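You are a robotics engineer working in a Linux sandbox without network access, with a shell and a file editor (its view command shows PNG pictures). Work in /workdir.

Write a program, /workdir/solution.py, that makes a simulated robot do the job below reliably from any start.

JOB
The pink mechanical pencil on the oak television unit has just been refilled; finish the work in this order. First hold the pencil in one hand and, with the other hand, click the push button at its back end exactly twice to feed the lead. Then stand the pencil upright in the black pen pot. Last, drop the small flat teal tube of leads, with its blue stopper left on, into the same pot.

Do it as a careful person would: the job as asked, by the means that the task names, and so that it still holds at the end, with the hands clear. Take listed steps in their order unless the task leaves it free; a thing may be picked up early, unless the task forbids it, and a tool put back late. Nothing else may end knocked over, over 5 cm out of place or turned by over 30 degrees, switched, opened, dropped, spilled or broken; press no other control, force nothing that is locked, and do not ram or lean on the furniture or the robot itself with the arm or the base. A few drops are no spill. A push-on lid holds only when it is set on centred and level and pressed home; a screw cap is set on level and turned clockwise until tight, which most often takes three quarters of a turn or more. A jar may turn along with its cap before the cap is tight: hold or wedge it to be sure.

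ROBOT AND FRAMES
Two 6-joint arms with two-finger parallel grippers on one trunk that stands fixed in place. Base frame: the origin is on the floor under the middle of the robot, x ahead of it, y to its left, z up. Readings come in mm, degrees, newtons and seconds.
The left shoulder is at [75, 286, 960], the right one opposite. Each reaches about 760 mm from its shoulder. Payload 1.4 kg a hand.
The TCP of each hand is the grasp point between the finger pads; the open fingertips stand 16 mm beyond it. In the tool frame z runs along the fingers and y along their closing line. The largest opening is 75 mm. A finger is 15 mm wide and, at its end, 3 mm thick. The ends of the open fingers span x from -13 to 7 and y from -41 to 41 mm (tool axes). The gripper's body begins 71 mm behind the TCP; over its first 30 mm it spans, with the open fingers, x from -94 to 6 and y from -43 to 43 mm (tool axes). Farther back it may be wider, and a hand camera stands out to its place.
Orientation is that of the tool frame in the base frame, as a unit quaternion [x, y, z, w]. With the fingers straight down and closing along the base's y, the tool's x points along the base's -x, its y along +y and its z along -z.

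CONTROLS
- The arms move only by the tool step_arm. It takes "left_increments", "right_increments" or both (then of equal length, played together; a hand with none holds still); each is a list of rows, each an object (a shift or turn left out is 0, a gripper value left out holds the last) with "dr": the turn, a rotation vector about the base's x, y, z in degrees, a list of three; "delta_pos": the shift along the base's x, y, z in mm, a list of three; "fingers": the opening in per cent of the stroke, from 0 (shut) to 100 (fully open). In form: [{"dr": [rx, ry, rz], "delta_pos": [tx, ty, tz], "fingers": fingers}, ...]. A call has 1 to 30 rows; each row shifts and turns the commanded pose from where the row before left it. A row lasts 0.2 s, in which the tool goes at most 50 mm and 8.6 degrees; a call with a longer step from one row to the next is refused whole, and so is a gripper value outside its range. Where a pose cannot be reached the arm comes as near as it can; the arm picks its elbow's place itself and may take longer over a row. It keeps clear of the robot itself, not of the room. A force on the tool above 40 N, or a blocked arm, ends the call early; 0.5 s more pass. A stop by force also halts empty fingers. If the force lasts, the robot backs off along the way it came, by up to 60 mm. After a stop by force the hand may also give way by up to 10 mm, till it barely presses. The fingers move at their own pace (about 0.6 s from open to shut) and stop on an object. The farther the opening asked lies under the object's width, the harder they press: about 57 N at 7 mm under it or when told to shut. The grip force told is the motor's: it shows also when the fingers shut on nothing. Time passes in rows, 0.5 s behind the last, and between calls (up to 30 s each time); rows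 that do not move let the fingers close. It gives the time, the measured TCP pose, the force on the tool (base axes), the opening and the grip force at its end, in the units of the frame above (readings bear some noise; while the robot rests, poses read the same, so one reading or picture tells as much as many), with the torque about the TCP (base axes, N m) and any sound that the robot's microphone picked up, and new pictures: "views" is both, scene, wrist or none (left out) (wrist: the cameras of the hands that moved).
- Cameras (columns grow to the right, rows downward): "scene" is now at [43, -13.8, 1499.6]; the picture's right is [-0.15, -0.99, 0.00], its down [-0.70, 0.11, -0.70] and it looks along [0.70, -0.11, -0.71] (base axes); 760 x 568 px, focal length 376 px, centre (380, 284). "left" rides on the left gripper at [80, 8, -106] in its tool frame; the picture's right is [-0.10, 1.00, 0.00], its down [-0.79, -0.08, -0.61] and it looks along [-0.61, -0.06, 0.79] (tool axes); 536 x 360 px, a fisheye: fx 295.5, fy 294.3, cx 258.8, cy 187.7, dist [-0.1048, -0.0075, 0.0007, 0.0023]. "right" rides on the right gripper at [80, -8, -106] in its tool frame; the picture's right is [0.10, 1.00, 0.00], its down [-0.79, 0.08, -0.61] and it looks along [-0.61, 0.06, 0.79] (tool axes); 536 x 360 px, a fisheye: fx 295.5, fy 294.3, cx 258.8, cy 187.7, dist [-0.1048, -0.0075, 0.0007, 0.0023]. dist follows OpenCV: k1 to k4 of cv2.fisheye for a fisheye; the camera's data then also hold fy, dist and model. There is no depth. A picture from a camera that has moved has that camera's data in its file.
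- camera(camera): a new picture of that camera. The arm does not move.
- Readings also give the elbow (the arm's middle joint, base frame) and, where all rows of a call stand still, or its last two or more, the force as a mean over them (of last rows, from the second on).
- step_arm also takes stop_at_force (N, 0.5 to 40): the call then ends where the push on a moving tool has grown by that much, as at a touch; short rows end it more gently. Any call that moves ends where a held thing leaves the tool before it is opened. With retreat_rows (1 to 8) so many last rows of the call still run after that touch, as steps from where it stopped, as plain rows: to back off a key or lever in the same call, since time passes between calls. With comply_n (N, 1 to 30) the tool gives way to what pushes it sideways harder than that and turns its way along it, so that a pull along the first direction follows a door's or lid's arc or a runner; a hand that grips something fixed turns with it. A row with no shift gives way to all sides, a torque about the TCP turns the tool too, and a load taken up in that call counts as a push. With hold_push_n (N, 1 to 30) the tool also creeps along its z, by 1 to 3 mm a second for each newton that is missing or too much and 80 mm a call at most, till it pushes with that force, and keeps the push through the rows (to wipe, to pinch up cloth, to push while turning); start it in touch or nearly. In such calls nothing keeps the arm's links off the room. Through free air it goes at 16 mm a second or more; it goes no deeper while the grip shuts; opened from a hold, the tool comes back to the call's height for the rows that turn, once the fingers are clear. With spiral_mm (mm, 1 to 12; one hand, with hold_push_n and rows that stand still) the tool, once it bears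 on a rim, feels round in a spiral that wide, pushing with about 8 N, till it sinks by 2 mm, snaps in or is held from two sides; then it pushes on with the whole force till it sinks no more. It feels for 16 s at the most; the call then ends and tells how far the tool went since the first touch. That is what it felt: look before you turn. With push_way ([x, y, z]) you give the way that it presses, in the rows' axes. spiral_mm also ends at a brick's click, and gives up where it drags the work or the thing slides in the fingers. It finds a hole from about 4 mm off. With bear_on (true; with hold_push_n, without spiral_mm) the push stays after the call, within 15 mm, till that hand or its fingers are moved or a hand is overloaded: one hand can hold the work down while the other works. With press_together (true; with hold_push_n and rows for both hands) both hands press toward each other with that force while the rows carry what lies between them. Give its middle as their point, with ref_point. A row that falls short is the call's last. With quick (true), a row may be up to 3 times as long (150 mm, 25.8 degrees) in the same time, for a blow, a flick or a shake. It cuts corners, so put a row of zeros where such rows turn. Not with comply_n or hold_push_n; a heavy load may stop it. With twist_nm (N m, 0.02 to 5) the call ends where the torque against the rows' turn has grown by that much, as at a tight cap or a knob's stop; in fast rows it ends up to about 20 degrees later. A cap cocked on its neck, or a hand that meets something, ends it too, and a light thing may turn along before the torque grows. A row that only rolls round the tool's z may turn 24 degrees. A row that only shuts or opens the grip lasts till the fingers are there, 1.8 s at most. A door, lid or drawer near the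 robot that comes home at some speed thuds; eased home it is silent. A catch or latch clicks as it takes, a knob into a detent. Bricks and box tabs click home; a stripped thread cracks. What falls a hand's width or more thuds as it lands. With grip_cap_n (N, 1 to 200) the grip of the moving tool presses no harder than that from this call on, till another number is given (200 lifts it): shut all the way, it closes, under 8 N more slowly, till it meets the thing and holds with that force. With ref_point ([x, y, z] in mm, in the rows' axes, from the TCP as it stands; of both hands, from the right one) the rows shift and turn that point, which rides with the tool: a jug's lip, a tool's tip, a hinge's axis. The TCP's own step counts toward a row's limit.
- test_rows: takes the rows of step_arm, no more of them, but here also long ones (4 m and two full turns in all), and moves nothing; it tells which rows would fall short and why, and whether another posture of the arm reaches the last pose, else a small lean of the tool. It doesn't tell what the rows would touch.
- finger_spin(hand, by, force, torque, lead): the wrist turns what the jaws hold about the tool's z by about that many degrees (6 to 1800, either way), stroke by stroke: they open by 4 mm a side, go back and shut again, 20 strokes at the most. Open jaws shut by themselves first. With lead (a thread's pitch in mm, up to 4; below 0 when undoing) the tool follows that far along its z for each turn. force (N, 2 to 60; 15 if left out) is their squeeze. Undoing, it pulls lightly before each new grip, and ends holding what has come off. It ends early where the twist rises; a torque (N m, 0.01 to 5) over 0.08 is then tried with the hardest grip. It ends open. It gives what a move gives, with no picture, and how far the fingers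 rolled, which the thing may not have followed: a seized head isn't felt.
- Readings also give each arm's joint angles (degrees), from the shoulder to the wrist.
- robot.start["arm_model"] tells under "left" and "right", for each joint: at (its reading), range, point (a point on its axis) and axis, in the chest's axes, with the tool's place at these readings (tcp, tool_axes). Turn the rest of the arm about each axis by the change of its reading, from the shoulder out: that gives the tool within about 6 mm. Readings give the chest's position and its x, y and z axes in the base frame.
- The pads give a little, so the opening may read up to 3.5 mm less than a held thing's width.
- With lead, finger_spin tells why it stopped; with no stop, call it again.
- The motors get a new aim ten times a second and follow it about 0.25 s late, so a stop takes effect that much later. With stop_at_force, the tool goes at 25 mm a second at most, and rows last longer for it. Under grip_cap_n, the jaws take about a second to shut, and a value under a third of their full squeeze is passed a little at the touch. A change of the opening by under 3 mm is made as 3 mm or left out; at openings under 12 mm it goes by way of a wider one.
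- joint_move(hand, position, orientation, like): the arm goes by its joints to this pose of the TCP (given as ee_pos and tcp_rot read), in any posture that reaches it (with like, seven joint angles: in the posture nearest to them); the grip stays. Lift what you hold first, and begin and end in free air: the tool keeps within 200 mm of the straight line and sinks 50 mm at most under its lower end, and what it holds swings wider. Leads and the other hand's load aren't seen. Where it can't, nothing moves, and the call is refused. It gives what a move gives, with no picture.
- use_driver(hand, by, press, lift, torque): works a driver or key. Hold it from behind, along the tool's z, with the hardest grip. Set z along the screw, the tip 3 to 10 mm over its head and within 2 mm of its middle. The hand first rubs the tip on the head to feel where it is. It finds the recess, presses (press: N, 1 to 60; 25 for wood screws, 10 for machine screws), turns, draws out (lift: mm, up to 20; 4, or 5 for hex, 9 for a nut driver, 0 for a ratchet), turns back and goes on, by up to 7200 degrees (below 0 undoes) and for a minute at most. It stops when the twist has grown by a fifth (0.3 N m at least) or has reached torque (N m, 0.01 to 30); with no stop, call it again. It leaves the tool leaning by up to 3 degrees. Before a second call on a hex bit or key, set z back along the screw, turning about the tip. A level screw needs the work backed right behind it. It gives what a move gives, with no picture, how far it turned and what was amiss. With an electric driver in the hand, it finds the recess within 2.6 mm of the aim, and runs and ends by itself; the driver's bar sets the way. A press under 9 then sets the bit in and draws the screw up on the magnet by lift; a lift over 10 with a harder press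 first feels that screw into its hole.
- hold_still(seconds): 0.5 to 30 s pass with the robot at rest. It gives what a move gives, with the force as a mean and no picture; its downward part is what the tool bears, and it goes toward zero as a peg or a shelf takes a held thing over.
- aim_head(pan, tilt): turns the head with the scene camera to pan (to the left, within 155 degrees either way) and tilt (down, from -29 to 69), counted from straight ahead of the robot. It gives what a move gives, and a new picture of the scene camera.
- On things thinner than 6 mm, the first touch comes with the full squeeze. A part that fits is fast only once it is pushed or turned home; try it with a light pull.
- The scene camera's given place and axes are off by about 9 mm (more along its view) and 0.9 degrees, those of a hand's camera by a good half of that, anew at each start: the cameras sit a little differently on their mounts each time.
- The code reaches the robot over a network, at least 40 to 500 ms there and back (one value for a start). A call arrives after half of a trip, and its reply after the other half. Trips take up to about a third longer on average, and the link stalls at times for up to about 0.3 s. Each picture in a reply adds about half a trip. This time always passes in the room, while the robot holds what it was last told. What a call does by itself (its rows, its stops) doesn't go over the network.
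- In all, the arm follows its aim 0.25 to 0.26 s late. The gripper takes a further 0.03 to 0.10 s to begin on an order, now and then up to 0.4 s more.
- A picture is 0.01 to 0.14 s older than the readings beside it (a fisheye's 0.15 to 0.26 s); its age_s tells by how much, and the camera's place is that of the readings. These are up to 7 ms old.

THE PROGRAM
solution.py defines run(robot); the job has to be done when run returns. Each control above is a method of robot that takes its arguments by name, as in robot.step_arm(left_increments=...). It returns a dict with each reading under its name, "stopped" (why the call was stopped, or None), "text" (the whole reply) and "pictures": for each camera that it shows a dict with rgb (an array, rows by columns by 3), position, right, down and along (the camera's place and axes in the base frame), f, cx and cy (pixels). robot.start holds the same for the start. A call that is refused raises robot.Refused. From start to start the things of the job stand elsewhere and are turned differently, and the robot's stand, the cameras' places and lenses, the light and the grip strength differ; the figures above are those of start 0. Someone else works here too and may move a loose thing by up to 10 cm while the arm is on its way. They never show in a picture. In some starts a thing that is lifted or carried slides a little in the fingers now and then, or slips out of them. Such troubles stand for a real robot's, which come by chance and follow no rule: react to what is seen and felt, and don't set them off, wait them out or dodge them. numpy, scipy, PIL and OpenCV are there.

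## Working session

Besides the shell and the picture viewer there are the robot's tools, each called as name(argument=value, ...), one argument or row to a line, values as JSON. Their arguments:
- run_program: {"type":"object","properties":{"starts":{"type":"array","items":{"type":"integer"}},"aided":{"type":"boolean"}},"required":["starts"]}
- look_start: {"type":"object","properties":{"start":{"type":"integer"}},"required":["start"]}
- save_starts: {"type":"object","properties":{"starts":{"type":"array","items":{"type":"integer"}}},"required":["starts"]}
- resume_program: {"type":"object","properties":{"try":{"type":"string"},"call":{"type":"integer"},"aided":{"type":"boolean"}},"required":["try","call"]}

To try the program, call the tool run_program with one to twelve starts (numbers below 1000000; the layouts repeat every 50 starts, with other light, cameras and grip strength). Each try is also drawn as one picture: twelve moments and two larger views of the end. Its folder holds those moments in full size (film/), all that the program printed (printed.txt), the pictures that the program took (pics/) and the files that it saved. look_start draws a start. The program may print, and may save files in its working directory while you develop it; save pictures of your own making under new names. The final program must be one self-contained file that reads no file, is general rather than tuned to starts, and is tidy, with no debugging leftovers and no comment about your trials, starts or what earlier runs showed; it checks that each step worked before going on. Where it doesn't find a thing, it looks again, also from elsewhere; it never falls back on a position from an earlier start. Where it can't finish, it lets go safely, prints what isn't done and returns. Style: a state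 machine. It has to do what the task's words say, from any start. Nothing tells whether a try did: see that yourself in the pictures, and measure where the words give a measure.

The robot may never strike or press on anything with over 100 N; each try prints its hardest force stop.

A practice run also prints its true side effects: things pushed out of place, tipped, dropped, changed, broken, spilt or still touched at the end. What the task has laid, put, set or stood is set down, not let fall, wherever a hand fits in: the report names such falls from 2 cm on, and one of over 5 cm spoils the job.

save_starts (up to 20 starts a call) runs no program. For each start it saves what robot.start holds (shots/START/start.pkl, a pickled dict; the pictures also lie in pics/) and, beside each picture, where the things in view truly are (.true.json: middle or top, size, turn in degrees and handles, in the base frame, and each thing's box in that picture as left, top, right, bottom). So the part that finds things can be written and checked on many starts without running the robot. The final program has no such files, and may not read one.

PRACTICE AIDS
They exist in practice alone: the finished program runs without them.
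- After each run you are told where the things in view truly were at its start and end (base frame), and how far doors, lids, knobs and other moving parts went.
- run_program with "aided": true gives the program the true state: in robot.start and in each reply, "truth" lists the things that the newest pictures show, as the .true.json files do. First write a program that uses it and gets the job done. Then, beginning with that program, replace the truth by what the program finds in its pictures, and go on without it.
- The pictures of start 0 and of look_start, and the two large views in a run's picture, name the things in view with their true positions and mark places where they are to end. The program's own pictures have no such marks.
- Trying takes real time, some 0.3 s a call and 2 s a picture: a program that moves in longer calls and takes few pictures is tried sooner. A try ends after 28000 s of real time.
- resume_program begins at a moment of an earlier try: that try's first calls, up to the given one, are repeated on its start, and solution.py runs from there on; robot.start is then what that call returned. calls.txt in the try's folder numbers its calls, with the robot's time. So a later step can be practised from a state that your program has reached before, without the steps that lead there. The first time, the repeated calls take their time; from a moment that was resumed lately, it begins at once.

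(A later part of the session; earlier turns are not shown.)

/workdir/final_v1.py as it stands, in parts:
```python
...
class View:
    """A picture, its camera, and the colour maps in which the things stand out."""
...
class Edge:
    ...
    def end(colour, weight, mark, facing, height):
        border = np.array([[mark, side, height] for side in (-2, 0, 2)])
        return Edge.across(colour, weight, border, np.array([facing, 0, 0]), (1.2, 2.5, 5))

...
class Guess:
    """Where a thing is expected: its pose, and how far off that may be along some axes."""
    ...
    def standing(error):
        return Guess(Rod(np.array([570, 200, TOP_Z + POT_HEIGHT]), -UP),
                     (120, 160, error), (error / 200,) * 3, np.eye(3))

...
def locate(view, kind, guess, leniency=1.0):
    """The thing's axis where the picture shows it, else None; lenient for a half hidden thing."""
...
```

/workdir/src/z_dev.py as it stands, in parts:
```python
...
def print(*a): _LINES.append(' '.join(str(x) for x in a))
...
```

run_program(
  starts=[500,506,508,513,517,520,524,529,534,541,545,547],
)

```text
start 500: the program ran to its end; ended at 257 s after 131 calls; force stops 0; side effects: none; picture: runs/038_start500/film.png
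truly, at the start (base frame, mm): mechanical pencil middle [500.0, -161.0, 716.0], turned 0.0 degrees; pen pot middle [614.0, 230.0, 759.0], turned -87.0 degrees; lead tube middle [500.0, 14.0, 713.0], turned 0.0 degrees
truly, at the end (base frame, mm): mechanical pencil middle [628.0, 259.0, 773.0], turned 173.0 degrees; pink pencil button middle [634.0, 276.0, 838.0], slid to -0.0 (shut 0.0, open 3.0); pen pot middle [620.0, 239.0, 759.0], turned -84.0 degrees; lead tube middle [638.0, 229.0, 752.0], turned -94.0 degrees; pen middle [400.0, 750.0, 715.0], turned -90.0 degrees; pen middle [500.0, 750.0, 715.0], turned -90.0 degrees; top grey drawer middle [471.0, 640.0, 549.0], slid to 0.0 (shut 0.0, open 400.0); lead tube cap middle [625.0, 228.0, 721.0], turned -94.0 degrees; eraser middle [550.0, 880.0, 716.0], turned -75.0 degrees
truly, parts that move: top grey drawer slides from 0 (shut) to 400 (open) mm: 0 at the start, 0 to 0 on the way, 0 at the end; pink pencil button slides from 0 (shut) to 3 (open) mm: -0 at the start, -0 to 3 on the way, -0 at the end; wood door turns from 0 (shut) to 100 (open) degrees: 0 at the start, 0 to 0 on the way, 0 at the end
The job is done.

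start 506: the program ran to its end; ended at 344 s after 179 calls; force stops 0; side effects: none; picture: runs/038_start506/film.png
truly, at the start (base frame, mm): mechanical pencil middle [550.0, -111.0, 716.0], turned 0.0 degrees; pen pot middle [637.0, 151.0, 759.0], turned -175.0 degrees; lead tube middle [550.0, 64.0, 713.0], turned 0.0 degrees
truly, at the end (base frame, mm): mechanical pencil middle [634.0, 176.0, 774.0], turned 178.0 degrees; pink pencil button middle [638.0, 188.0, 841.0], slid to -0.0 (shut 0.0, open 3.0); pen pot middle [638.0, 151.0, 759.0], turned -175.0 degrees; lead tube middle [639.0, 150.0, 732.0], turned -100.0 degrees; pen middle [450.0, 800.0, 715.0], turned -90.0 degrees; pen middle [550.0, 800.0, 715.0], turned -90.0 degrees; top grey drawer middle [521.0, 690.0, 549.0], slid to 0.0 (shut 0.0, open 400.0); lead tube cap middle [609.0, 155.0, 719.0], turned -100.0 degrees
truly, parts that move: top grey drawer slides from 0 (shut) to 400 (open) mm: 0 at the start, 0 to 0 on the way, 0 at the end; pink pencil button slides from 0 (shut) to 3 (open) mm: -0 at the start, -0 to 3 on the way, -0 at the end; wood door turns from 0 (shut) to 100 (open) degrees: 0 at the start, 0 to 0 on the way, 0 at the end
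The job is done.

start 508: the program ran to its end; ended at 283 s after 139 calls; force stops 0; side effects: none; picture: runs/038_start508/film.png
truly, at the start (base frame, mm): mechanical pencil middle [550.0, -111.0, 716.0], turned 0.0 degrees; pen pot middle [639.0, 108.0, 759.0], turned 123.0 degrees; lead tube middle [550.0, 64.0, 713.0], turned 0.0 degrees
truly, at the end (base frame, mm): mechanical pencil middle [648.0, 135.0, 773.0], turned 132.0 degrees; pink pencil button middle [652.0, 148.0, 840.0], slid to -0.0 (shut 0.0, open 3.0); pen pot middle [641.0, 113.0, 759.0], turned 120.0 degrees; lead tube middle [655.0, 111.0, 750.0], turned -96.0 degrees; pen middle [450.0, 800.0, 715.0], turned -90.0 degrees; pen middle [550.0, 800.0, 715.0], turned -90.0 degrees; top grey drawer middle [521.0, 690.0, 549.0], slid to 0.0 (shut 0.0, open 400.0)
truly, parts that move: top grey drawer slides from 0 (shut) to 400 (open) mm: 0 at the start, 0 to 0 on the way, 0 at the end; pink pencil button slides from 0 (shut) to 3 (open) mm: -0 at the start, -0 to 3 on the way, -0 at the end; wood door turns from 0 (shut) to 100 (open) degrees: 0 at the start, 0 to 0 on the way, 0 at the end
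The job is done.

start 513: the program ran to its end; ended at 276 s after 134 calls; force stops 0; side effects: none; picture: runs/038_start513/film.png
truly, at the start (base frame, mm): mechanical pencil middle [450.0, -61.0, 716.0], turned 0.0 degrees; pen pot middle [513.0, 303.0, 759.0], turned 22.0 degrees; lead tube middle [450.0, 115.0, 713.0], turned 0.0 degrees; lead tube cap middle [450.0, 80.0, 713.0], turned 0.0 degrees
truly, at the end (base frame, mm): mechanical pencil middle [475.0, 319.0, 773.0], turned -170.0 degrees; pink pencil button middle [480.0, 333.0, 840.0], slid to -0.0 (shut 0.0, open 3.0); pen pot middle [474.0, 295.0, 759.0], turned 22.0 degrees; lead tube middle [476.0, 294.0, 732.0], turned -83.0 degrees; lead tube cap middle [444.0, 290.0, 719.0], turned -83.0 degrees; pen middle [450.0, 850.0, 715.0], turned -90.0 degrees; top grey drawer middle [421.0, 740.0, 549.0], slid to 0.0 (shut 0.0, open 400.0)
truly, parts that move: top grey drawer slides from 0 (shut) to 400 (open) mm: 0 at the start, 0 to 0 on the way, 0 at the end; pink pencil button slides from 0 (shut) to 3 (open) mm: -0 at the start, -0 to 3 on the way, -0 at the end; wood door turns from 0 (shut) to 100 (open) degrees: 0 at the start, 0 to 0 on the way, 0 at the end
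The job is done.

start 517: the program ran to its end; ended at 370 s after 185 calls; force stops 0; side effects: none; picture: runs/038_start517/film.png
truly, at the start (base frame, mm): mechanical pencil middle [550.0, -161.0, 716.0], turned 0.0 degrees; pen pot middle [601.0, 105.0, 759.0], turned -2.0 degrees; lead tube middle [550.0, 14.0, 713.0], turned 0.0 degrees
truly, at the end (base frame, mm): mechanical pencil middle [617.0, 128.0, 774.0], turned 132.0 degrees; pink pencil button middle [624.0, 137.0, 841.0], slid to -0.0 (shut 0.0, open 3.0); pen pot middle [603.0, 106.0, 759.0], turned -3.0 degrees; lead tube middle [604.0, 101.0, 732.0], turned -108.0 degrees; pen middle [450.0, 750.0, 715.0], turned -90.0 degrees; pen middle [550.0, 750.0, 715.0], turned -90.0 degrees; top grey drawer middle [521.0, 640.0, 549.0], slid to 0.0 (shut 0.0, open 400.0); lead tube cap middle [574.0, 111.0, 719.0], turned -108.0 degrees
truly, parts that move: top grey drawer slides from 0 (shut) to 400 (open) mm: 0 at the start, 0 to 0 on the way, 0 at the end; pink pencil button slides from 0 (shut) to 3 (open) mm: -0 at the start, -0 to 3 on the way, -0 at the end; wood door turns from 0 (shut) to 100 (open) degrees: 0 at the start, 0 to 0 on the way, 0 at the end
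The job is done.

start 520: the program ran to its end; ended at 246 s after 127 calls; force stops 0; side effects: none; picture: runs/038_start520/film.png
truly, at the start (base frame, mm): mechanical pencil middle [550.0, -61.0, 716.0], turned 0.0 degrees; pen pot middle [682.0, 339.0, 759.0], turned -122.0 degrees; lead tube middle [550.0, 115.0, 713.0], turned 0.0 degrees
truly, at the end (base frame, mm): mechanical pencil middle [672.0, 366.0, 773.0], turned 163.0 degrees; pink pencil button middle [668.0, 379.0, 840.0], slid to -0.0 (shut 0.0, open 3.0); pen pot middle [682.0, 345.0, 759.0], turned -118.0 degrees; lead tube middle [685.0, 342.0, 732.0], turned -73.0 degrees; lead tube cap middle [655.0, 333.0, 719.0], turned -73.0 degrees; pen middle [550.0, 850.0, 715.0], turned -90.0 degrees; top grey drawer middle [521.0, 740.0, 549.0], slid to 0.0 (shut 0.0, open 400.0)
truly, parts that move: top grey drawer slides from 0 (shut) to 400 (open) mm: 0 at the start, 0 to 0 on the way, 0 at the end; pink pencil button slides from 0 (shut) to 3 (open) mm: -0 at the start, -0 to 3 on the way, -0 at the end; wood door turns from 0 (shut) to 100 (open) degrees: 0 at the start, 0 to 0 on the way, 0 at the end
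The job is done.

start 524: the program ran to its end; ended at 305 s after 143 calls; force stops 0; side effects: none; picture: runs/038_start524/film.png
truly, at the start (base frame, mm): mechanical pencil middle [500.0, -111.0, 716.0], turned 0.0 degrees; pen pot middle [585.0, 112.0, 759.0], turned -44.0 degrees; lead tube middle [500.0, 64.0, 713.0], turned 0.0 degrees
truly, at the end (base frame, mm): mechanical pencil middle [597.0, 137.0, 774.0], turned 164.0 degrees; pink pencil button middle [601.0, 145.0, 842.0], slid to -0.0 (shut 0.0, open 3.0); pen pot middle [590.0, 111.0, 759.0], turned -45.0 degrees; lead tube middle [570.0, 114.0, 749.0], turned 56.0 degrees; pen middle [400.0, 800.0, 715.0], turned -90.0 degrees; pen middle [500.0, 800.0, 715.0], turned -90.0 degrees; top grey drawer middle [471.0, 690.0, 549.0], slid to 0.0 (shut 0.0, open 400.0); lead tube cap middle [562.0, 121.0, 781.0], turned 56.0 degrees
truly, parts that move: top grey drawer slides from 0 (shut) to 400 (open) mm: 0 at the start, 0 to 0 on the way, 0 at the end; pink pencil button slides from 0 (shut) to 3 (open) mm: -0 at the start, -0 to 3 on the way, -0 at the end; wood door turns from 0 (shut) to 100 (open) degrees: 0 at the start, 0 to 0 on the way, 0 at the end
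The job is done.

start 529: the program ran to its end; ended at 324 s after 138 calls; force stops 0; side effects: none; picture: runs/038_start529/film.png
truly, at the start (base frame, mm): mechanical pencil middle [500.0, -111.0, 716.0], turned 0.0 degrees; pen pot middle [558.0, 205.0, 759.0], turned 155.0 degrees; lead tube middle [500.0, 64.0, 713.0], turned 0.0 degrees
truly, at the end (base frame, mm): mechanical pencil middle [567.0, 235.0, 773.0], turned -180.0 degrees; pink pencil button middle [574.0, 253.0, 838.0], slid to -0.0 (shut 0.0, open 3.0); pen pot middle [561.0, 216.0, 759.0], turned 151.0 degrees; lead tube middle [562.0, 214.0, 732.0], turned 69.0 degrees; lead tube cap middle [534.0, 225.0, 746.0], turned 69.0 degrees; pen middle [500.0, 800.0, 715.0], turned -90.0 degrees; top grey drawer middle [471.0, 690.0, 549.0], slid to 0.0 (shut 0.0, open 400.0)
truly, parts that move: top grey drawer slides from 0 (shut) to 400 (open) mm: 0 at the start, 0 to 0 on the way, 0 at the end; pink pencil button slides from 0 (shut) to 3 (open) mm: -0 at the start, -0 to 3 on the way, -0 at the end; wood door turns from 0 (shut) to 100 (open) degrees: 0 at the start, 0 to 0 on the way, 0 at the end
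The job is done.

start 534: the program ran to its end; ended at 275 s after 145 calls; force stops 0; side effects: none; picture: runs/038_start534/film.png
truly, at the start (base frame, mm): mechanical pencil middle [550.0, -161.0, 716.0], turned 0.0 degrees; pen pot middle [685.0, 235.0, 759.0], turned 90.0 degrees; lead tube middle [550.0, 14.0, 713.0], turned 0.0 degrees
truly, at the end (base frame, mm): mechanical pencil middle [684.0, 235.0, 764.0], turned -120.0 degrees; pink pencil button middle [721.0, 222.0, 820.0], slid to -0.0 (shut 0.0, open 3.0); pen pot middle [686.0, 235.0, 759.0], turned 90.0 degrees; lead tube middle [686.0, 237.0, 738.0], turned -128.0 degrees; pen middle [450.0, 750.0, 715.0], turned -90.0 degrees; pen middle [550.0, 750.0, 715.0], turned -90.0 degrees; top grey drawer middle [521.0, 640.0, 549.0], slid to 0.0 (shut 0.0, open 400.0); lead tube cap middle [669.0, 212.0, 722.0], turned -128.0 degrees
truly, parts that move: top grey drawer slides from 0 (shut) to 400 (open) mm: 0 at the start, 0 to 0 on the way, 0 at the end; pink pencil button slides from 0 (shut) to 3 (open) mm: -0 at the start, -0 to 3 on the way, -0 at the end; wood door turns from 0 (shut) to 100 (open) degrees: 0 at the start, 0 to 0 on the way, 0 at the end
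The job is done.

start 541: the program ran to its end; ended at 300 s after 143 calls; force stops 0; side effects: none; picture: runs/038_start541/film.png
truly, at the start (base frame, mm): mechanical pencil middle [500.0, -111.0, 716.0], turned 0.0 degrees; pen pot middle [519.0, 189.0, 759.0], turned -169.0 degrees; lead tube middle [500.0, 64.0, 713.0], turned 0.0 degrees
truly, at the end (base frame, mm): mechanical pencil middle [527.0, 216.0, 773.0], turned 169.0 degrees; pink pencil button middle [531.0, 231.0, 839.0], slid to -0.0 (shut 0.0, open 3.0); pen pot middle [523.0, 193.0, 759.0], turned -169.0 degrees; lead tube middle [522.0, 191.0, 731.0], turned 116.0 degrees; pen middle [400.0, 800.0, 715.0], turned -90.0 degrees; pen middle [500.0, 800.0, 715.0], turned -90.0 degrees; top grey drawer middle [471.0, 690.0, 549.0], slid to 0.0 (shut 0.0, open 400.0)
truly, parts that move: top grey drawer slides from 0 (shut) to 400 (open) mm: 0 at the start, 0 to 0 on the way, 0 at the end; pink pencil button slides from 0 (shut) to 3 (open) mm: -0 at the start, -0 to 3 on the way, -0 at the end; wood door turns from 0 (shut) to 100 (open) degrees: 0 at the start, 0 to 0 on the way, 0 at the end
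The job is done.

start 545: the program ran to its end; ended at 338 s after 138 calls; force stops 0; side effects: none; picture: runs/038_start545/film.png
truly, at the start (base frame, mm): mechanical pencil middle [550.0, -161.0, 716.0], turned 0.0 degrees; pen pot middle [675.0, 215.0, 759.0], turned -5.0 degrees; lead tube middle [550.0, 14.0, 713.0], turned 0.0 degrees
truly, at the end (base frame, mm): mechanical pencil middle [683.0, 241.0, 774.0], turned 141.0 degrees; pink pencil button middle [686.0, 251.0, 841.0], slid to -0.0 (shut 0.0, open 3.0); pen pot middle [678.0, 216.0, 759.0], turned -5.0 degrees; lead tube middle [679.0, 219.0, 732.0], turned -80.0 degrees; pen middle [450.0, 750.0, 715.0], turned -90.0 degrees; pen middle [550.0, 750.0, 715.0], turned -90.0 degrees; top grey drawer middle [521.0, 640.0, 549.0], slid to 0.0 (shut 0.0, open 400.0); lead tube cap middle [648.0, 214.0, 719.0], turned -80.0 degrees; eraser middle [600.0, 880.0, 716.0], turned -75.0 degrees
truly, parts that move: top grey drawer slides from 0 (shut) to 400 (open) mm: 0 at the start, 0 to 0 on the way, 0 at the end; pink pencil button slides from 0 (shut) to 3 (open) mm: -0 at the start, -0 to 3 on the way, -0 at the end; wood door turns from 0 (shut) to 100 (open) degrees: 0 at the start, 0 to 0 on the way, 0 at the end
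The job is done.

start 547: the program ran to its end; ended at 336 s after 144 calls; force stops 0; side effects: none; picture: runs/038_start547/film.png
truly, at the start (base frame, mm): mechanical pencil middle [550.0, -161.0, 716.0], turned 0.0 degrees; pen pot middle [640.0, 236.0, 759.0], turned 33.0 degrees; lead tube middle [550.0, 14.0, 713.0], turned 0.0 degrees
truly, at the end (base frame, mm): mechanical pencil middle [655.0, 262.0, 774.0], turned 178.0 degrees; pink pencil button middle [662.0, 272.0, 841.0], slid to -0.0 (shut 0.0, open 3.0); pen pot middle [644.0, 239.0, 759.0], turned 33.0 degrees; lead tube middle [669.0, 225.0, 753.0], turned -172.0 degrees; pen middle [450.0, 750.0, 715.0], turned -90.0 degrees; pen middle [550.0, 750.0, 715.0], turned -90.0 degrees; top grey drawer middle [521.0, 640.0, 549.0], slid to 0.0 (shut 0.0, open 400.0); lead tube cap middle [669.0, 225.0, 719.0], turned -172.0 degrees
truly, parts that move: top grey drawer slides from 0 (shut) to 400 (open) mm: 0 at the start, 0 to 0 on the way, 0 at the end; pink pencil button slides from 0 (shut) to 3 (open) mm: -0 at the start, -0 to 3 on the way, -0 at the end; wood door turns from 0 (shut) to 100 (open) degrees: 0 at the start, 0 to 0 on the way, 0 at the end
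The job is done.
```

View /workdir/runs/038_start513/film.png

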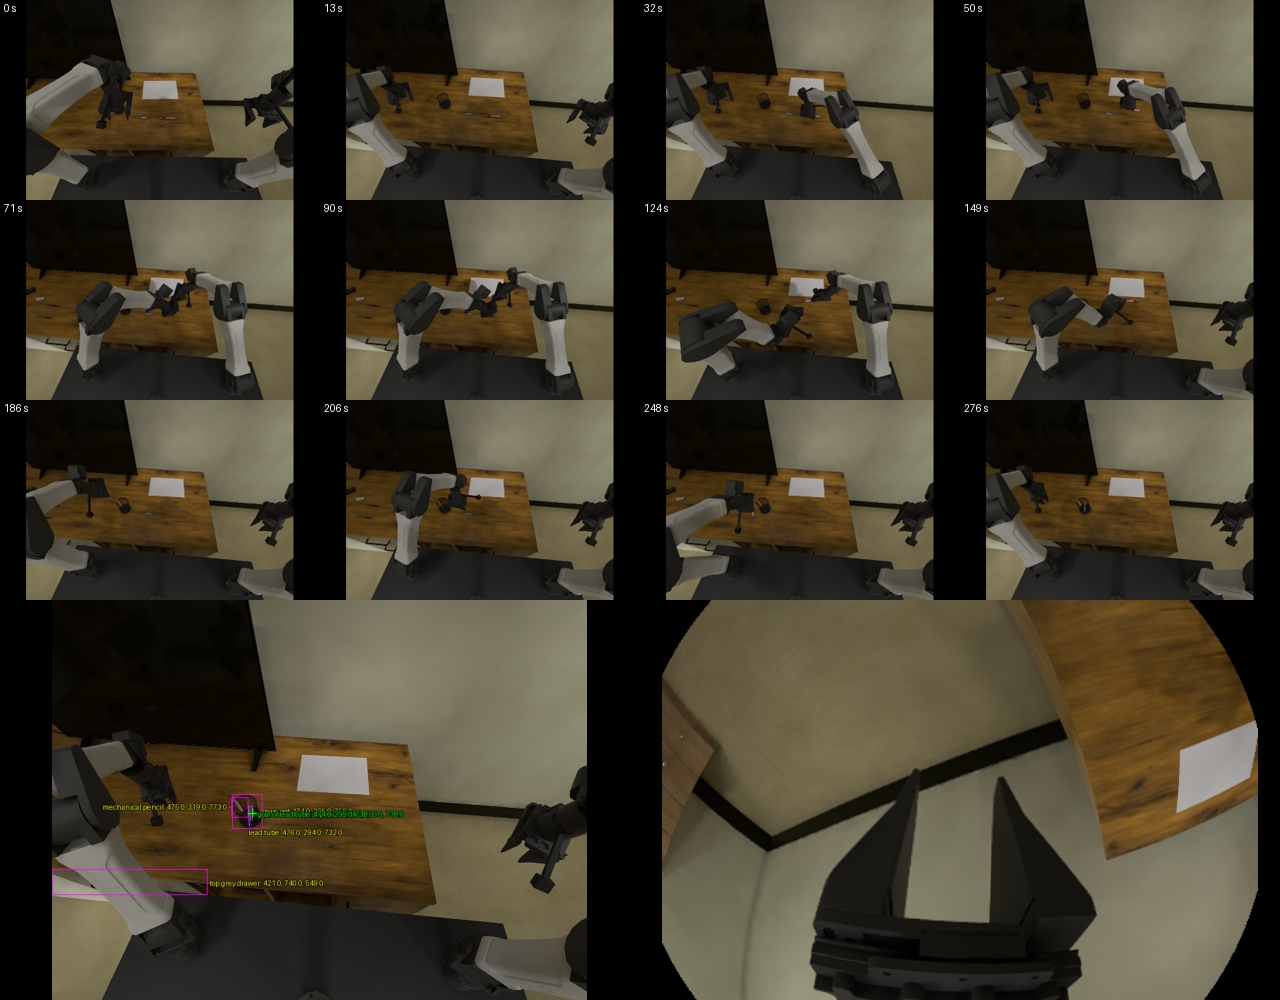

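```bash
cd /workdir/runs && ls 038_start513 038_start513/pics | head -80; cat 038_start513/printed.txt; ls 038_start534/pics | tail -22
```

```text
038_start513:
calls.txt
film
film.png
pics
printed.txt
solution.py

038_start513/pics:
000_left.json
000_left.png
000_right.json
000_right.png
000_scene.json
000_scene.png
002_left.json
002_left.png
004_right.json
004_right.png
008_scene.json
008_scene.png
009_scene.json
009_scene.png
012_scene.json
012_scene.png
013_right.json
013_right.png
016_right.json
016_right.png
022_right.json
022_right.png
035_right.json
035_right.png
036_scene.json
036_scene.png
039_right.json
039_right.png
043_left.json
043_left.png
046_left.json
046_left.png
051_left.json
051_left.png
059_left.json
059_left.png
061_left.json
061_left.png
069_left.json
069_left.png
071_scene.json
071_scene.png
073_right.json
073_right.png
077_left.json
077_left.png
079_left.json
079_left.png
082_left.json
082_left.png
084_left.json
084_left.png
089_left.json
089_left.png
093_left.json
093_left.png
098_left.json
098_left.png
101_left.json
101_left.png
114_left.json
114_left.png
116_scene.json
116_scene.png
117_scene.json
117_scene.png
122_scene.json
122_scene.png
123_left.json
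123_left.png
127_left.json
The job is done.
123_scene.json
123_scene.png
124_left.json
124_left.png
126_scene.json
126_scene.png
127_left.json
127_left.png
130_left.json
130_left.png
140_left.json
140_left.png
152_left.json
152_left.png
155_left.json
155_left.png
158_left.json
158_left.png
164_left.json
164_left.png
171_left.json
171_left.png
```

```bash
cd /workdir && cat > t24.py <<'P'
import sys,json,glob,numpy as np,cv2
sys.path.insert(0,'/workdir')
import importlib.util
sp=importlib.util.spec_from_file_location('fin','/workdir/final_v1.py'); F=importlib.util.module_from_spec(sp); sys.modules['fin']=F; sp.loader.exec_module(F)
def load(p):
    d=json.load(open(p[:-4]+'.json')); d['rgb']=cv2.imread(p)[...,::-1].copy(); return d
run=sys.argv[1]
for p in sorted(glob.glob(f'/workdir/runs/{run}/pics/*.png')):
    n=p.split('/')[-1]
    if not (int(sys.argv[2])<=int(n[:3])<=int(sys.argv[3])) or 'right' in n: continue
    v=F.View(load(p)); r=F.locate(v,F.POT,F.Guess.standing(3 if 'scene' in n else 12))
    print(n, None if r is None else r.end.round())
P
python3 t24.py 038_start513 8 125; sed -n 85,116p runs/038_start513/calls.txt | cut -c1-110
```

```text
008_scene.png [507. 314. 806.]
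009_scene.png [507. 314. 806.]
012_scene.png [507. 314. 806.]
036_scene.png [507. 314. 806.]
043_left.png None
046_left.png None
051_left.png None
059_left.png None
061_left.png None
069_left.png None
071_scene.png [457. 302. 806.]
077_left.png [477. 294. 812.]
079_left.png [477. 295. 813.]
082_left.png [477. 294. 814.]
084_left.png [476. 295. 814.]
089_left.png [475. 295. 814.]
093_left.png [469. 291. 810.]
098_left.png None
101_left.png None
114_left.png [480. 293. 810.]
116_scene.png [468. 306. 806.]
117_scene.png [467. 306. 806.]
122_scene.png [468. 306. 806.]
123_left.png None
85 177.3 s step_arm
86 178.4 s step_arm
87 180.1 s step_arm
88 182.8 s step_arm
89 185.7 s step_arm
90 188.1 s step_arm
91 188.4 s camera
92 192.9 s step_arm
93 194.2 s aim_head
94 194.4 s camera
95 198.4 s step_arm
96 203.4 s step_arm
97 205.8 s step_arm
98 206.0 s camera
99 206.9 s camera
100 211.0 s step_arm
101 212.7 s step_arm
102 214.4 s step_arm
103 214.6 s camera
104 217.0 s step_arm
105 218.7 s step_arm
106 220.0 s step_arm
107 221.3 s step_arm
108 222.7 s step_arm
109 224.0 s step_arm
110 224.2 s camera
111 225.8 s step_arm
112 228.3 s step_arm
113 229.7 s step_arm
114 231.0 s step_arm
115 232.3 s step_arm
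116 234.6 s step_arm
```

```bash
cd /workdir && python3 - <<'P'
import cv2,glob,numpy as np
ims=[]
for run in ('038_start534','038_start500','038_start524','038_start547'):
    p=sorted(glob.glob(f'runs/{run}/pics/*_left.png'))[-1]
    im=cv2.imread(p); im=np.clip(im.astype(float)*1.5,0,255).astype(np.uint8); cv2.putText(im,run,(5,18),0,0.6,(0,255,255),1); ims.append(im)
cv2.imwrite('v/a.png',np.vstack([np.hstack(ims[:2]),np.hstack(ims[2:])]))
P
```

```text
(no output)
```

View /workdir/v/a.png

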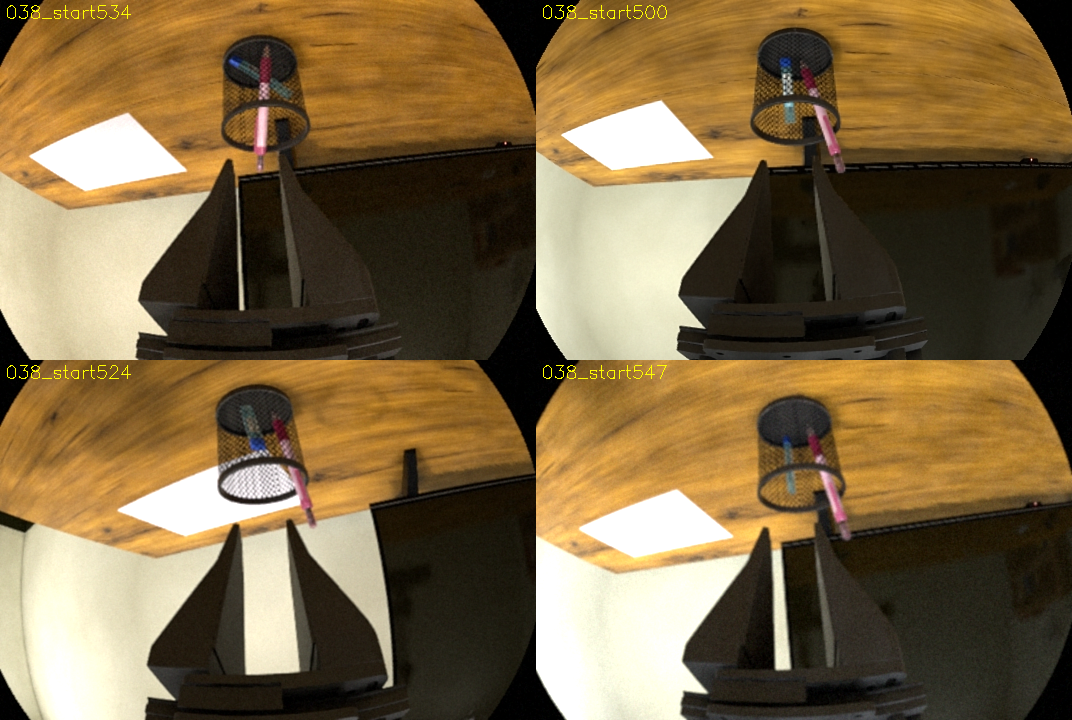

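run_program(
  starts=[551,552,553,554,555,557,559,560,561,562,564,565],
)

```text
start 551: the program ran to its end; ended at 271 s after 133 calls; force stops 0; side effects: none; picture: runs/039_start551/film.png
truly, at the start (base frame, mm): mechanical pencil middle [450.0, -111.0, 716.0], turned 0.0 degrees; pen pot middle [584.0, 273.0, 759.0], turned -78.0 degrees; lead tube middle [450.0, 64.0, 713.0], turned 0.0 degrees
truly, at the end (base frame, mm): mechanical pencil middle [591.0, 300.0, 773.0], turned 150.0 degrees; pink pencil button middle [594.0, 315.0, 839.0], slid to -0.0 (shut 0.0, open 3.0); pen pot middle [587.0, 278.0, 759.0], turned -76.0 degrees; lead tube middle [603.0, 272.0, 751.0], turned -89.0 degrees; lead tube cap middle [588.0, 270.0, 721.0], turned -89.0 degrees; pen middle [450.0, 800.0, 715.0], turned -90.0 degrees; top grey drawer middle [421.0, 690.0, 549.0], slid to 0.0 (shut 0.0, open 400.0)
truly, parts that move: top grey drawer slides from 0 (shut) to 400 (open) mm: 0 at the start, 0 to 0 on the way, 0 at the end; pink pencil button slides from 0 (shut) to 3 (open) mm: -0 at the start, -0 to 3 on the way, -0 at the end; wood door turns from 0 (shut) to 100 (open) degrees: 0 at the start, 0 to 0 on the way, 0 at the end
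The job is done.

start 552: the program ran to its end; ended at 254 s after 130 calls; force stops 0; side effects: none; picture: runs/039_start552/film.png
truly, at the start (base frame, mm): mechanical pencil middle [500.0, -111.0, 716.0], turned 0.0 degrees; pen pot middle [576.0, 231.0, 759.0], turned 84.0 degrees; lead tube middle [500.0, 64.0, 713.0], turned 0.0 degrees
truly, at the end (base frame, mm): mechanical pencil middle [584.0, 256.0, 774.0], turned 179.0 degrees; pink pencil button middle [586.0, 268.0, 840.0], slid to -0.0 (shut 0.0, open 3.0); pen pot middle [581.0, 231.0, 759.0], turned 83.0 degrees; lead tube middle [583.0, 231.0, 733.0], turned -87.0 degrees; pen middle [400.0, 800.0, 715.0], turned -90.0 degrees; lead tube cap middle [552.0, 229.0, 719.0], turned -87.0 degrees; pen middle [500.0, 800.0, 715.0], turned -90.0 degrees; top grey drawer middle [471.0, 690.0, 549.0], slid to 0.0 (shut 0.0, open 400.0)
truly, parts that move: top grey drawer slides from 0 (shut) to 400 (open) mm: 0 at the start, 0 to 0 on the way, 0 at the end; pink pencil button slides from 0 (shut) to 3 (open) mm: -0 at the start, -0 to 3 on the way, -0 at the end; wood door turns from 0 (shut) to 100 (open) degrees: 0 at the start, 0 to 0 on the way, 0 at the end
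The job is done.

start 553: the program ran to its end; ended at 319 s after 133 calls; force stops 0; side effects: none; picture: runs/039_start553/film.png
truly, at the start (base frame, mm): mechanical pencil middle [500.0, -111.0, 716.0], turned 0.0 degrees; pen pot middle [602.0, 270.0, 759.0], turned -168.0 degrees; lead tube middle [500.0, 64.0, 713.0], turned 0.0 degrees
truly, at the end (base frame, mm): mechanical pencil middle [607.0, 294.0, 772.0], turned 150.0 degrees; pink pencil button middle [619.0, 308.0, 838.0], slid to -0.0 (shut 0.0, open 3.0); pen pot middle [602.0, 272.0, 759.0], turned -167.0 degrees; lead tube middle [604.0, 269.0, 732.0], turned -92.0 degrees; lead tube cap middle [573.0, 270.0, 719.0], turned -92.0 degrees; pen middle [400.0, 800.0, 715.0], turned -90.0 degrees; pen middle [500.0, 800.0, 715.0], turned -90.0 degrees; top grey drawer middle [471.0, 690.0, 549.0], slid to 0.0 (shut 0.0, open 400.0)
truly, parts that move: top grey drawer slides from 0 (shut) to 400 (open) mm: 0 at the start, 0 to 0 on the way, 0 at the end; pink pencil button slides from 0 (shut) to 3 (open) mm: -0 at the start, -0 to 3 on the way, -0 at the end; wood door turns from 0 (shut) to 100 (open) degrees: 0 at the start, 0 to 0 on the way, 0 at the end
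The job is done.

start 554: the program ran to its end; ended at 267 s after 137 calls; force stops 0; side effects: none; picture: runs/039_start554/film.png
truly, at the start (base frame, mm): mechanical pencil middle [550.0, -61.0, 716.0], turned 0.0 degrees; pen pot middle [682.0, 286.0, 759.0], turned 52.0 degrees; lead tube middle [550.0, 114.0, 713.0], turned 0.0 degrees
truly, at the end (base frame, mm): mechanical pencil middle [675.0, 309.0, 774.0], turned 130.0 degrees; pink pencil button middle [677.0, 321.0, 841.0], slid to -0.0 (shut 0.0, open 3.0); pen pot middle [682.0, 287.0, 759.0], turned 51.0 degrees; lead tube middle [684.0, 288.0, 734.0], turned -73.0 degrees; lead tube cap middle [654.0, 278.0, 719.0], turned -73.0 degrees; pen middle [450.0, 850.0, 715.0], turned -90.0 degrees; top grey drawer middle [521.0, 740.0, 549.0], slid to 0.0 (shut 0.0, open 400.0); pen middle [550.0, 850.0, 715.0], turned -90.0 degrees
truly, parts that move: top grey drawer slides from 0 (shut) to 400 (open) mm: 0 at the start, 0 to 0 on the way, 0 at the end; pink pencil button slides from 0 (shut) to 3 (open) mm: -0 at the start, -0 to 3 on the way, -0 at the end; wood door turns from 0 (shut) to 100 (open) degrees: 0 at the start, 0 to 0 on the way, 0 at the end
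The job is done.

start 555: the program ran to its end; ended at 289 s after 152 calls; force stops 0; side effects: none; picture: runs/039_start555/film.png
truly, at the start (base frame, mm): mechanical pencil middle [500.0, -111.0, 716.0], turned 0.0 degrees; pen pot middle [563.0, 200.0, 759.0], turned -148.0 degrees; lead tube middle [500.0, 64.0, 713.0], turned 0.0 degrees
truly, at the end (base frame, mm): mechanical pencil middle [575.0, 225.0, 773.0], turned 172.0 degrees; pink pencil button middle [578.0, 239.0, 840.0], slid to -0.0 (shut 0.0, open 3.0); pen pot middle [571.0, 202.0, 759.0], turned -151.0 degrees; lead tube middle [569.0, 200.0, 731.0], turned 75.0 degrees; pen middle [400.0, 800.0, 715.0], turned -90.0 degrees; pen middle [500.0, 800.0, 715.0], turned -90.0 degrees; top grey drawer middle [471.0, 690.0, 549.0], slid to 0.0 (shut 0.0, open 400.0); lead tube cap middle [599.0, 193.0, 745.0], turned 75.0 degrees
truly, parts that move: top grey drawer slides from 0 (shut) to 400 (open) mm: 0 at the start, 0 to 0 on the way, 0 at the end; pink pencil button slides from 0 (shut) to 3 (open) mm: -0 at the start, -0 to 3 on the way, -0 at the end; wood door turns from 0 (shut) to 100 (open) degrees: 0 at the start, 0 to 0 on the way, 0 at the end
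The job is done.

start 557: the program ran to its end; ended at 284 s after 148 calls; force stops 0; side effects: none; picture: runs/039_start557/film.png
truly, at the start (base frame, mm): mechanical pencil middle [500.0, -111.0, 716.0], turned 0.0 degrees; pen pot middle [594.0, 281.0, 759.0], turned -171.0 degrees; lead tube middle [500.0, 64.0, 713.0], turned 0.0 degrees
truly, at the end (base frame, mm): mechanical pencil middle [606.0, 307.0, 773.0], turned -167.0 degrees; pen pot middle [598.0, 286.0, 759.0], turned -175.0 degrees; lead tube middle [606.0, 271.0, 751.0], turned -112.0 degrees; lead tube cap middle [591.0, 276.0, 720.0], turned -112.0 degrees; pen middle [500.0, 800.0, 715.0], turned -90.0 degrees; top grey drawer middle [471.0, 690.0, 549.0], slid to 0.0 (shut 0.0, open 400.0)
truly, parts that move: top grey drawer slides from 0 (shut) to 400 (open) mm: 0 at the start, 0 to 0 on the way, 0 at the end; pink pencil button slides from 0 (shut) to 3 (open) mm: -0 at the start, -0 to 3 on the way, -0 at the end; wood door turns from 0 (shut) to 100 (open) degrees: 0 at the start, 0 to 0 on the way, 0 at the end
The job is done.

start 559: the program ran to its end; ended at 252 s after 128 calls; force stops 0; side effects: none; picture: runs/039_start559/film.png
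truly, at the start (base frame, mm): mechanical pencil middle [500.0, -111.0, 716.0], turned 0.0 degrees; pen pot middle [601.0, 265.0, 759.0], turned 91.0 degrees; lead tube middle [500.0, 64.0, 713.0], turned 0.0 degrees
truly, at the end (base frame, mm): mechanical pencil middle [612.0, 290.0, 774.0], turned 174.0 degrees; pink pencil button middle [619.0, 302.0, 840.0], slid to -0.0 (shut 0.0, open 3.0); pen pot middle [606.0, 267.0, 759.0], turned 94.0 degrees; lead tube middle [608.0, 267.0, 734.0], turned -81.0 degrees; lead tube cap middle [577.0, 263.0, 719.0], turned -81.0 degrees; pen middle [400.0, 800.0, 715.0], turned -90.0 degrees; pen middle [500.0, 800.0, 715.0], turned -90.0 degrees; top grey drawer middle [471.0, 690.0, 549.0], slid to 0.0 (shut 0.0, open 400.0)
truly, parts that move: top grey drawer slides from 0 (shut) to 400 (open) mm: 0 at the start, 0 to 0 on the way, 0 at the end; pink pencil button slides from 0 (shut) to 3 (open) mm: -0 at the start, -0 to 3 on the way, -0 at the end; wood door turns from 0 (shut) to 100 (open) degrees: 0 at the start, 0 to 0 on the way, 0 at the end
The job is done.

start 560: the program ran to its end; ended at 248 s after 129 calls; force stops 0; side effects: none; picture: runs/039_start560/film.png
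truly, at the start (base frame, mm): mechanical pencil middle [500.0, -61.0, 716.0], turned 0.0 degrees; pen pot middle [560.0, 256.0, 759.0], turned 44.0 degrees; lead tube middle [500.0, 114.0, 713.0], turned 0.0 degrees; lead tube cap middle [500.0, 80.0, 713.0], turned 0.0 degrees
truly, at the end (base frame, mm): mechanical pencil middle [608.0, 374.0, 774.0], turned -179.0 degrees; pink pencil button middle [608.0, 387.0, 840.0], slid to -0.0 (shut 0.0, open 3.0); pen pot middle [607.0, 350.0, 759.0], turned 42.0 degrees; lead tube middle [622.0, 343.0, 750.0], turned -90.0 degrees; lead tube cap middle [606.0, 342.0, 720.0], turned -90.0 degrees; pen middle [500.0, 850.0, 715.0], turned -90.0 degrees; top grey drawer middle [471.0, 740.0, 549.0], slid to 0.0 (shut 0.0, open 400.0)
truly, parts that move: top grey drawer slides from 0 (shut) to 400 (open) mm: 0 at the start, 0 to 0 on the way, 0 at the end; pink pencil button slides from 0 (shut) to 3 (open) mm: -0 at the start, -0 to 3 on the way, -0 at the end; wood door turns from 0 (shut) to 100 (open) degrees: 0 at the start, 0 to 0 on the way, 0 at the end
The job is done.

start 561: the program ran to its end; ended at 263 s after 127 calls; force stops 0; side effects: none; picture: runs/039_start561/film.png
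truly, at the start (base frame, mm): mechanical pencil middle [500.0, -161.0, 716.0], turned 0.0 degrees; pen pot middle [638.0, 212.0, 759.0], turned -140.0 degrees; lead tube middle [500.0, 14.0, 713.0], turned 0.0 degrees
truly, at the end (base frame, mm): mechanical pencil middle [648.0, 237.0, 774.0], turned -178.0 degrees; pink pencil button middle [651.0, 248.0, 841.0], slid to -0.0 (shut 0.0, open 3.0); pen pot middle [641.0, 212.0, 759.0], turned -140.0 degrees; lead tube middle [642.0, 209.0, 732.0], turned -95.0 degrees; pen middle [400.0, 750.0, 715.0], turned -90.0 degrees; pen middle [500.0, 750.0, 715.0], turned -90.0 degrees; top grey drawer middle [471.0, 640.0, 549.0], slid to 0.0 (shut 0.0, open 400.0); lead tube cap middle [611.0, 212.0, 719.0], turned -95.0 degrees; eraser middle [550.0, 880.0, 716.0], turned -75.0 degrees
truly, parts that move: top grey drawer slides from 0 (shut) to 400 (open) mm: 0 at the start, 0 to 0 on the way, 0 at the end; pink pencil button slides from 0 (shut) to 3 (open) mm: -0 at the start, -0 to 3 on the way, -0 at the end; wood door turns from 0 (shut) to 100 (open) degrees: 0 at the start, 0 to 0 on the way, 0 at the end
The job is done.

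start 562: the program ran to its end; ended at 273 s after 130 calls; force stops 0; side effects: none; picture: runs/039_start562/film.png
truly, at the start (base frame, mm): mechanical pencil middle [500.0, -61.0, 716.0], turned 0.0 degrees; pen pot middle [604.0, 278.0, 759.0], turned -4.0 degrees; lead tube middle [500.0, 114.0, 713.0], turned 0.0 degrees
truly, at the end (base frame, mm): mechanical pencil middle [611.0, 304.0, 774.0], turned -170.0 degrees; pink pencil button middle [610.0, 318.0, 840.0], slid to -0.0 (shut 0.0, open 3.0); pen pot middle [611.0, 280.0, 759.0], turned -3.0 degrees; lead tube middle [613.0, 280.0, 734.0], turned -93.0 degrees; lead tube cap middle [582.0, 282.0, 719.0], turned -93.0 degrees; pen middle [500.0, 850.0, 715.0], turned -90.0 degrees; top grey drawer middle [471.0, 740.0, 549.0], slid to 0.0 (shut 0.0, open 400.0)
truly, parts that move: top grey drawer slides from 0 (shut) to 400 (open) mm: 0 at the start, 0 to 0 on the way, 0 at the end; pink pencil button slides from 0 (shut) to 3 (open) mm: -0 at the start, -0 to 3 on the way, -0 at the end; wood door turns from 0 (shut) to 100 (open) degrees: 0 at the start, 0 to 0 on the way, 0 at the end
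The job is done.

start 564: the program ran to its end; ended at 321 s after 134 calls; force stops 0; side effects: none; picture: runs/039_start564/film.png
truly, at the start (base frame, mm): mechanical pencil middle [500.0, -111.0, 716.0], turned 0.0 degrees; pen pot middle [595.0, 171.0, 759.0], turned -76.0 degrees; lead tube middle [500.0, 64.0, 713.0], turned 0.0 degrees
truly, at the end (base frame, mm): mechanical pencil middle [603.0, 199.0, 774.0], turned 157.0 degrees; pink pencil button middle [606.0, 210.0, 841.0], slid to -0.0 (shut 0.0, open 3.0); pen pot middle [599.0, 174.0, 759.0], turned -75.0 degrees; lead tube middle [611.0, 160.0, 748.0], turned 63.0 degrees; pen middle [400.0, 800.0, 715.0], turned -90.0 degrees; pen middle [500.0, 800.0, 715.0], turned -90.0 degrees; top grey drawer middle [471.0, 690.0, 549.0], slid to 0.0 (shut 0.0, open 400.0); lead tube cap middle [624.0, 155.0, 779.0], turned 63.0 degrees
truly, parts that move: top grey drawer slides from 0 (shut) to 400 (open) mm: 0 at the start, 0 to 0 on the way, 0 at the end; pink pencil button slides from 0 (shut) to 3 (open) mm: -0 at the start, -0 to 3 on the way, -0 at the end; wood door turns from 0 (shut) to 100 (open) degrees: 0 at the start, 0 to 0 on the way, 0 at the end
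The job is done.

start 565: the program ran to its end; ended at 266 s after 128 calls; force stops 0; side effects: none; picture: runs/039_start565/film.png
truly, at the start (base frame, mm): mechanical pencil middle [450.0, -111.0, 716.0], turned 0.0 degrees; pen pot middle [570.0, 195.0, 759.0], turned -76.0 degrees; lead tube middle [450.0, 64.0, 713.0], turned 0.0 degrees
truly, at the end (base frame, mm): mechanical pencil middle [577.0, 224.0, 773.0], turned 174.0 degrees; pink pencil button middle [585.0, 238.0, 839.0], slid to -0.0 (shut 0.0, open 3.0); pen pot middle [574.0, 201.0, 759.0], turned -75.0 degrees; lead tube middle [572.0, 198.0, 733.0], turned 99.0 degrees; pen middle [450.0, 800.0, 715.0], turned -90.0 degrees; lead tube cap middle [602.0, 203.0, 748.0], turned 99.0 degrees; top grey drawer middle [421.0, 690.0, 549.0], slid to 0.0 (shut 0.0, open 400.0)
truly, parts that move: top grey drawer slides from 0 (shut) to 400 (open) mm: 0 at the start, 0 to 0 on the way, 0 at the end; pink pencil button slides from 0 (shut) to 3 (open) mm: -0 at the start, -0 to 3 on the way, -0 at the end; wood door turns from 0 (shut) to 100 (open) degrees: 0 at the start, 0 to 0 on the way, 0 at the end
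The job is done.
```

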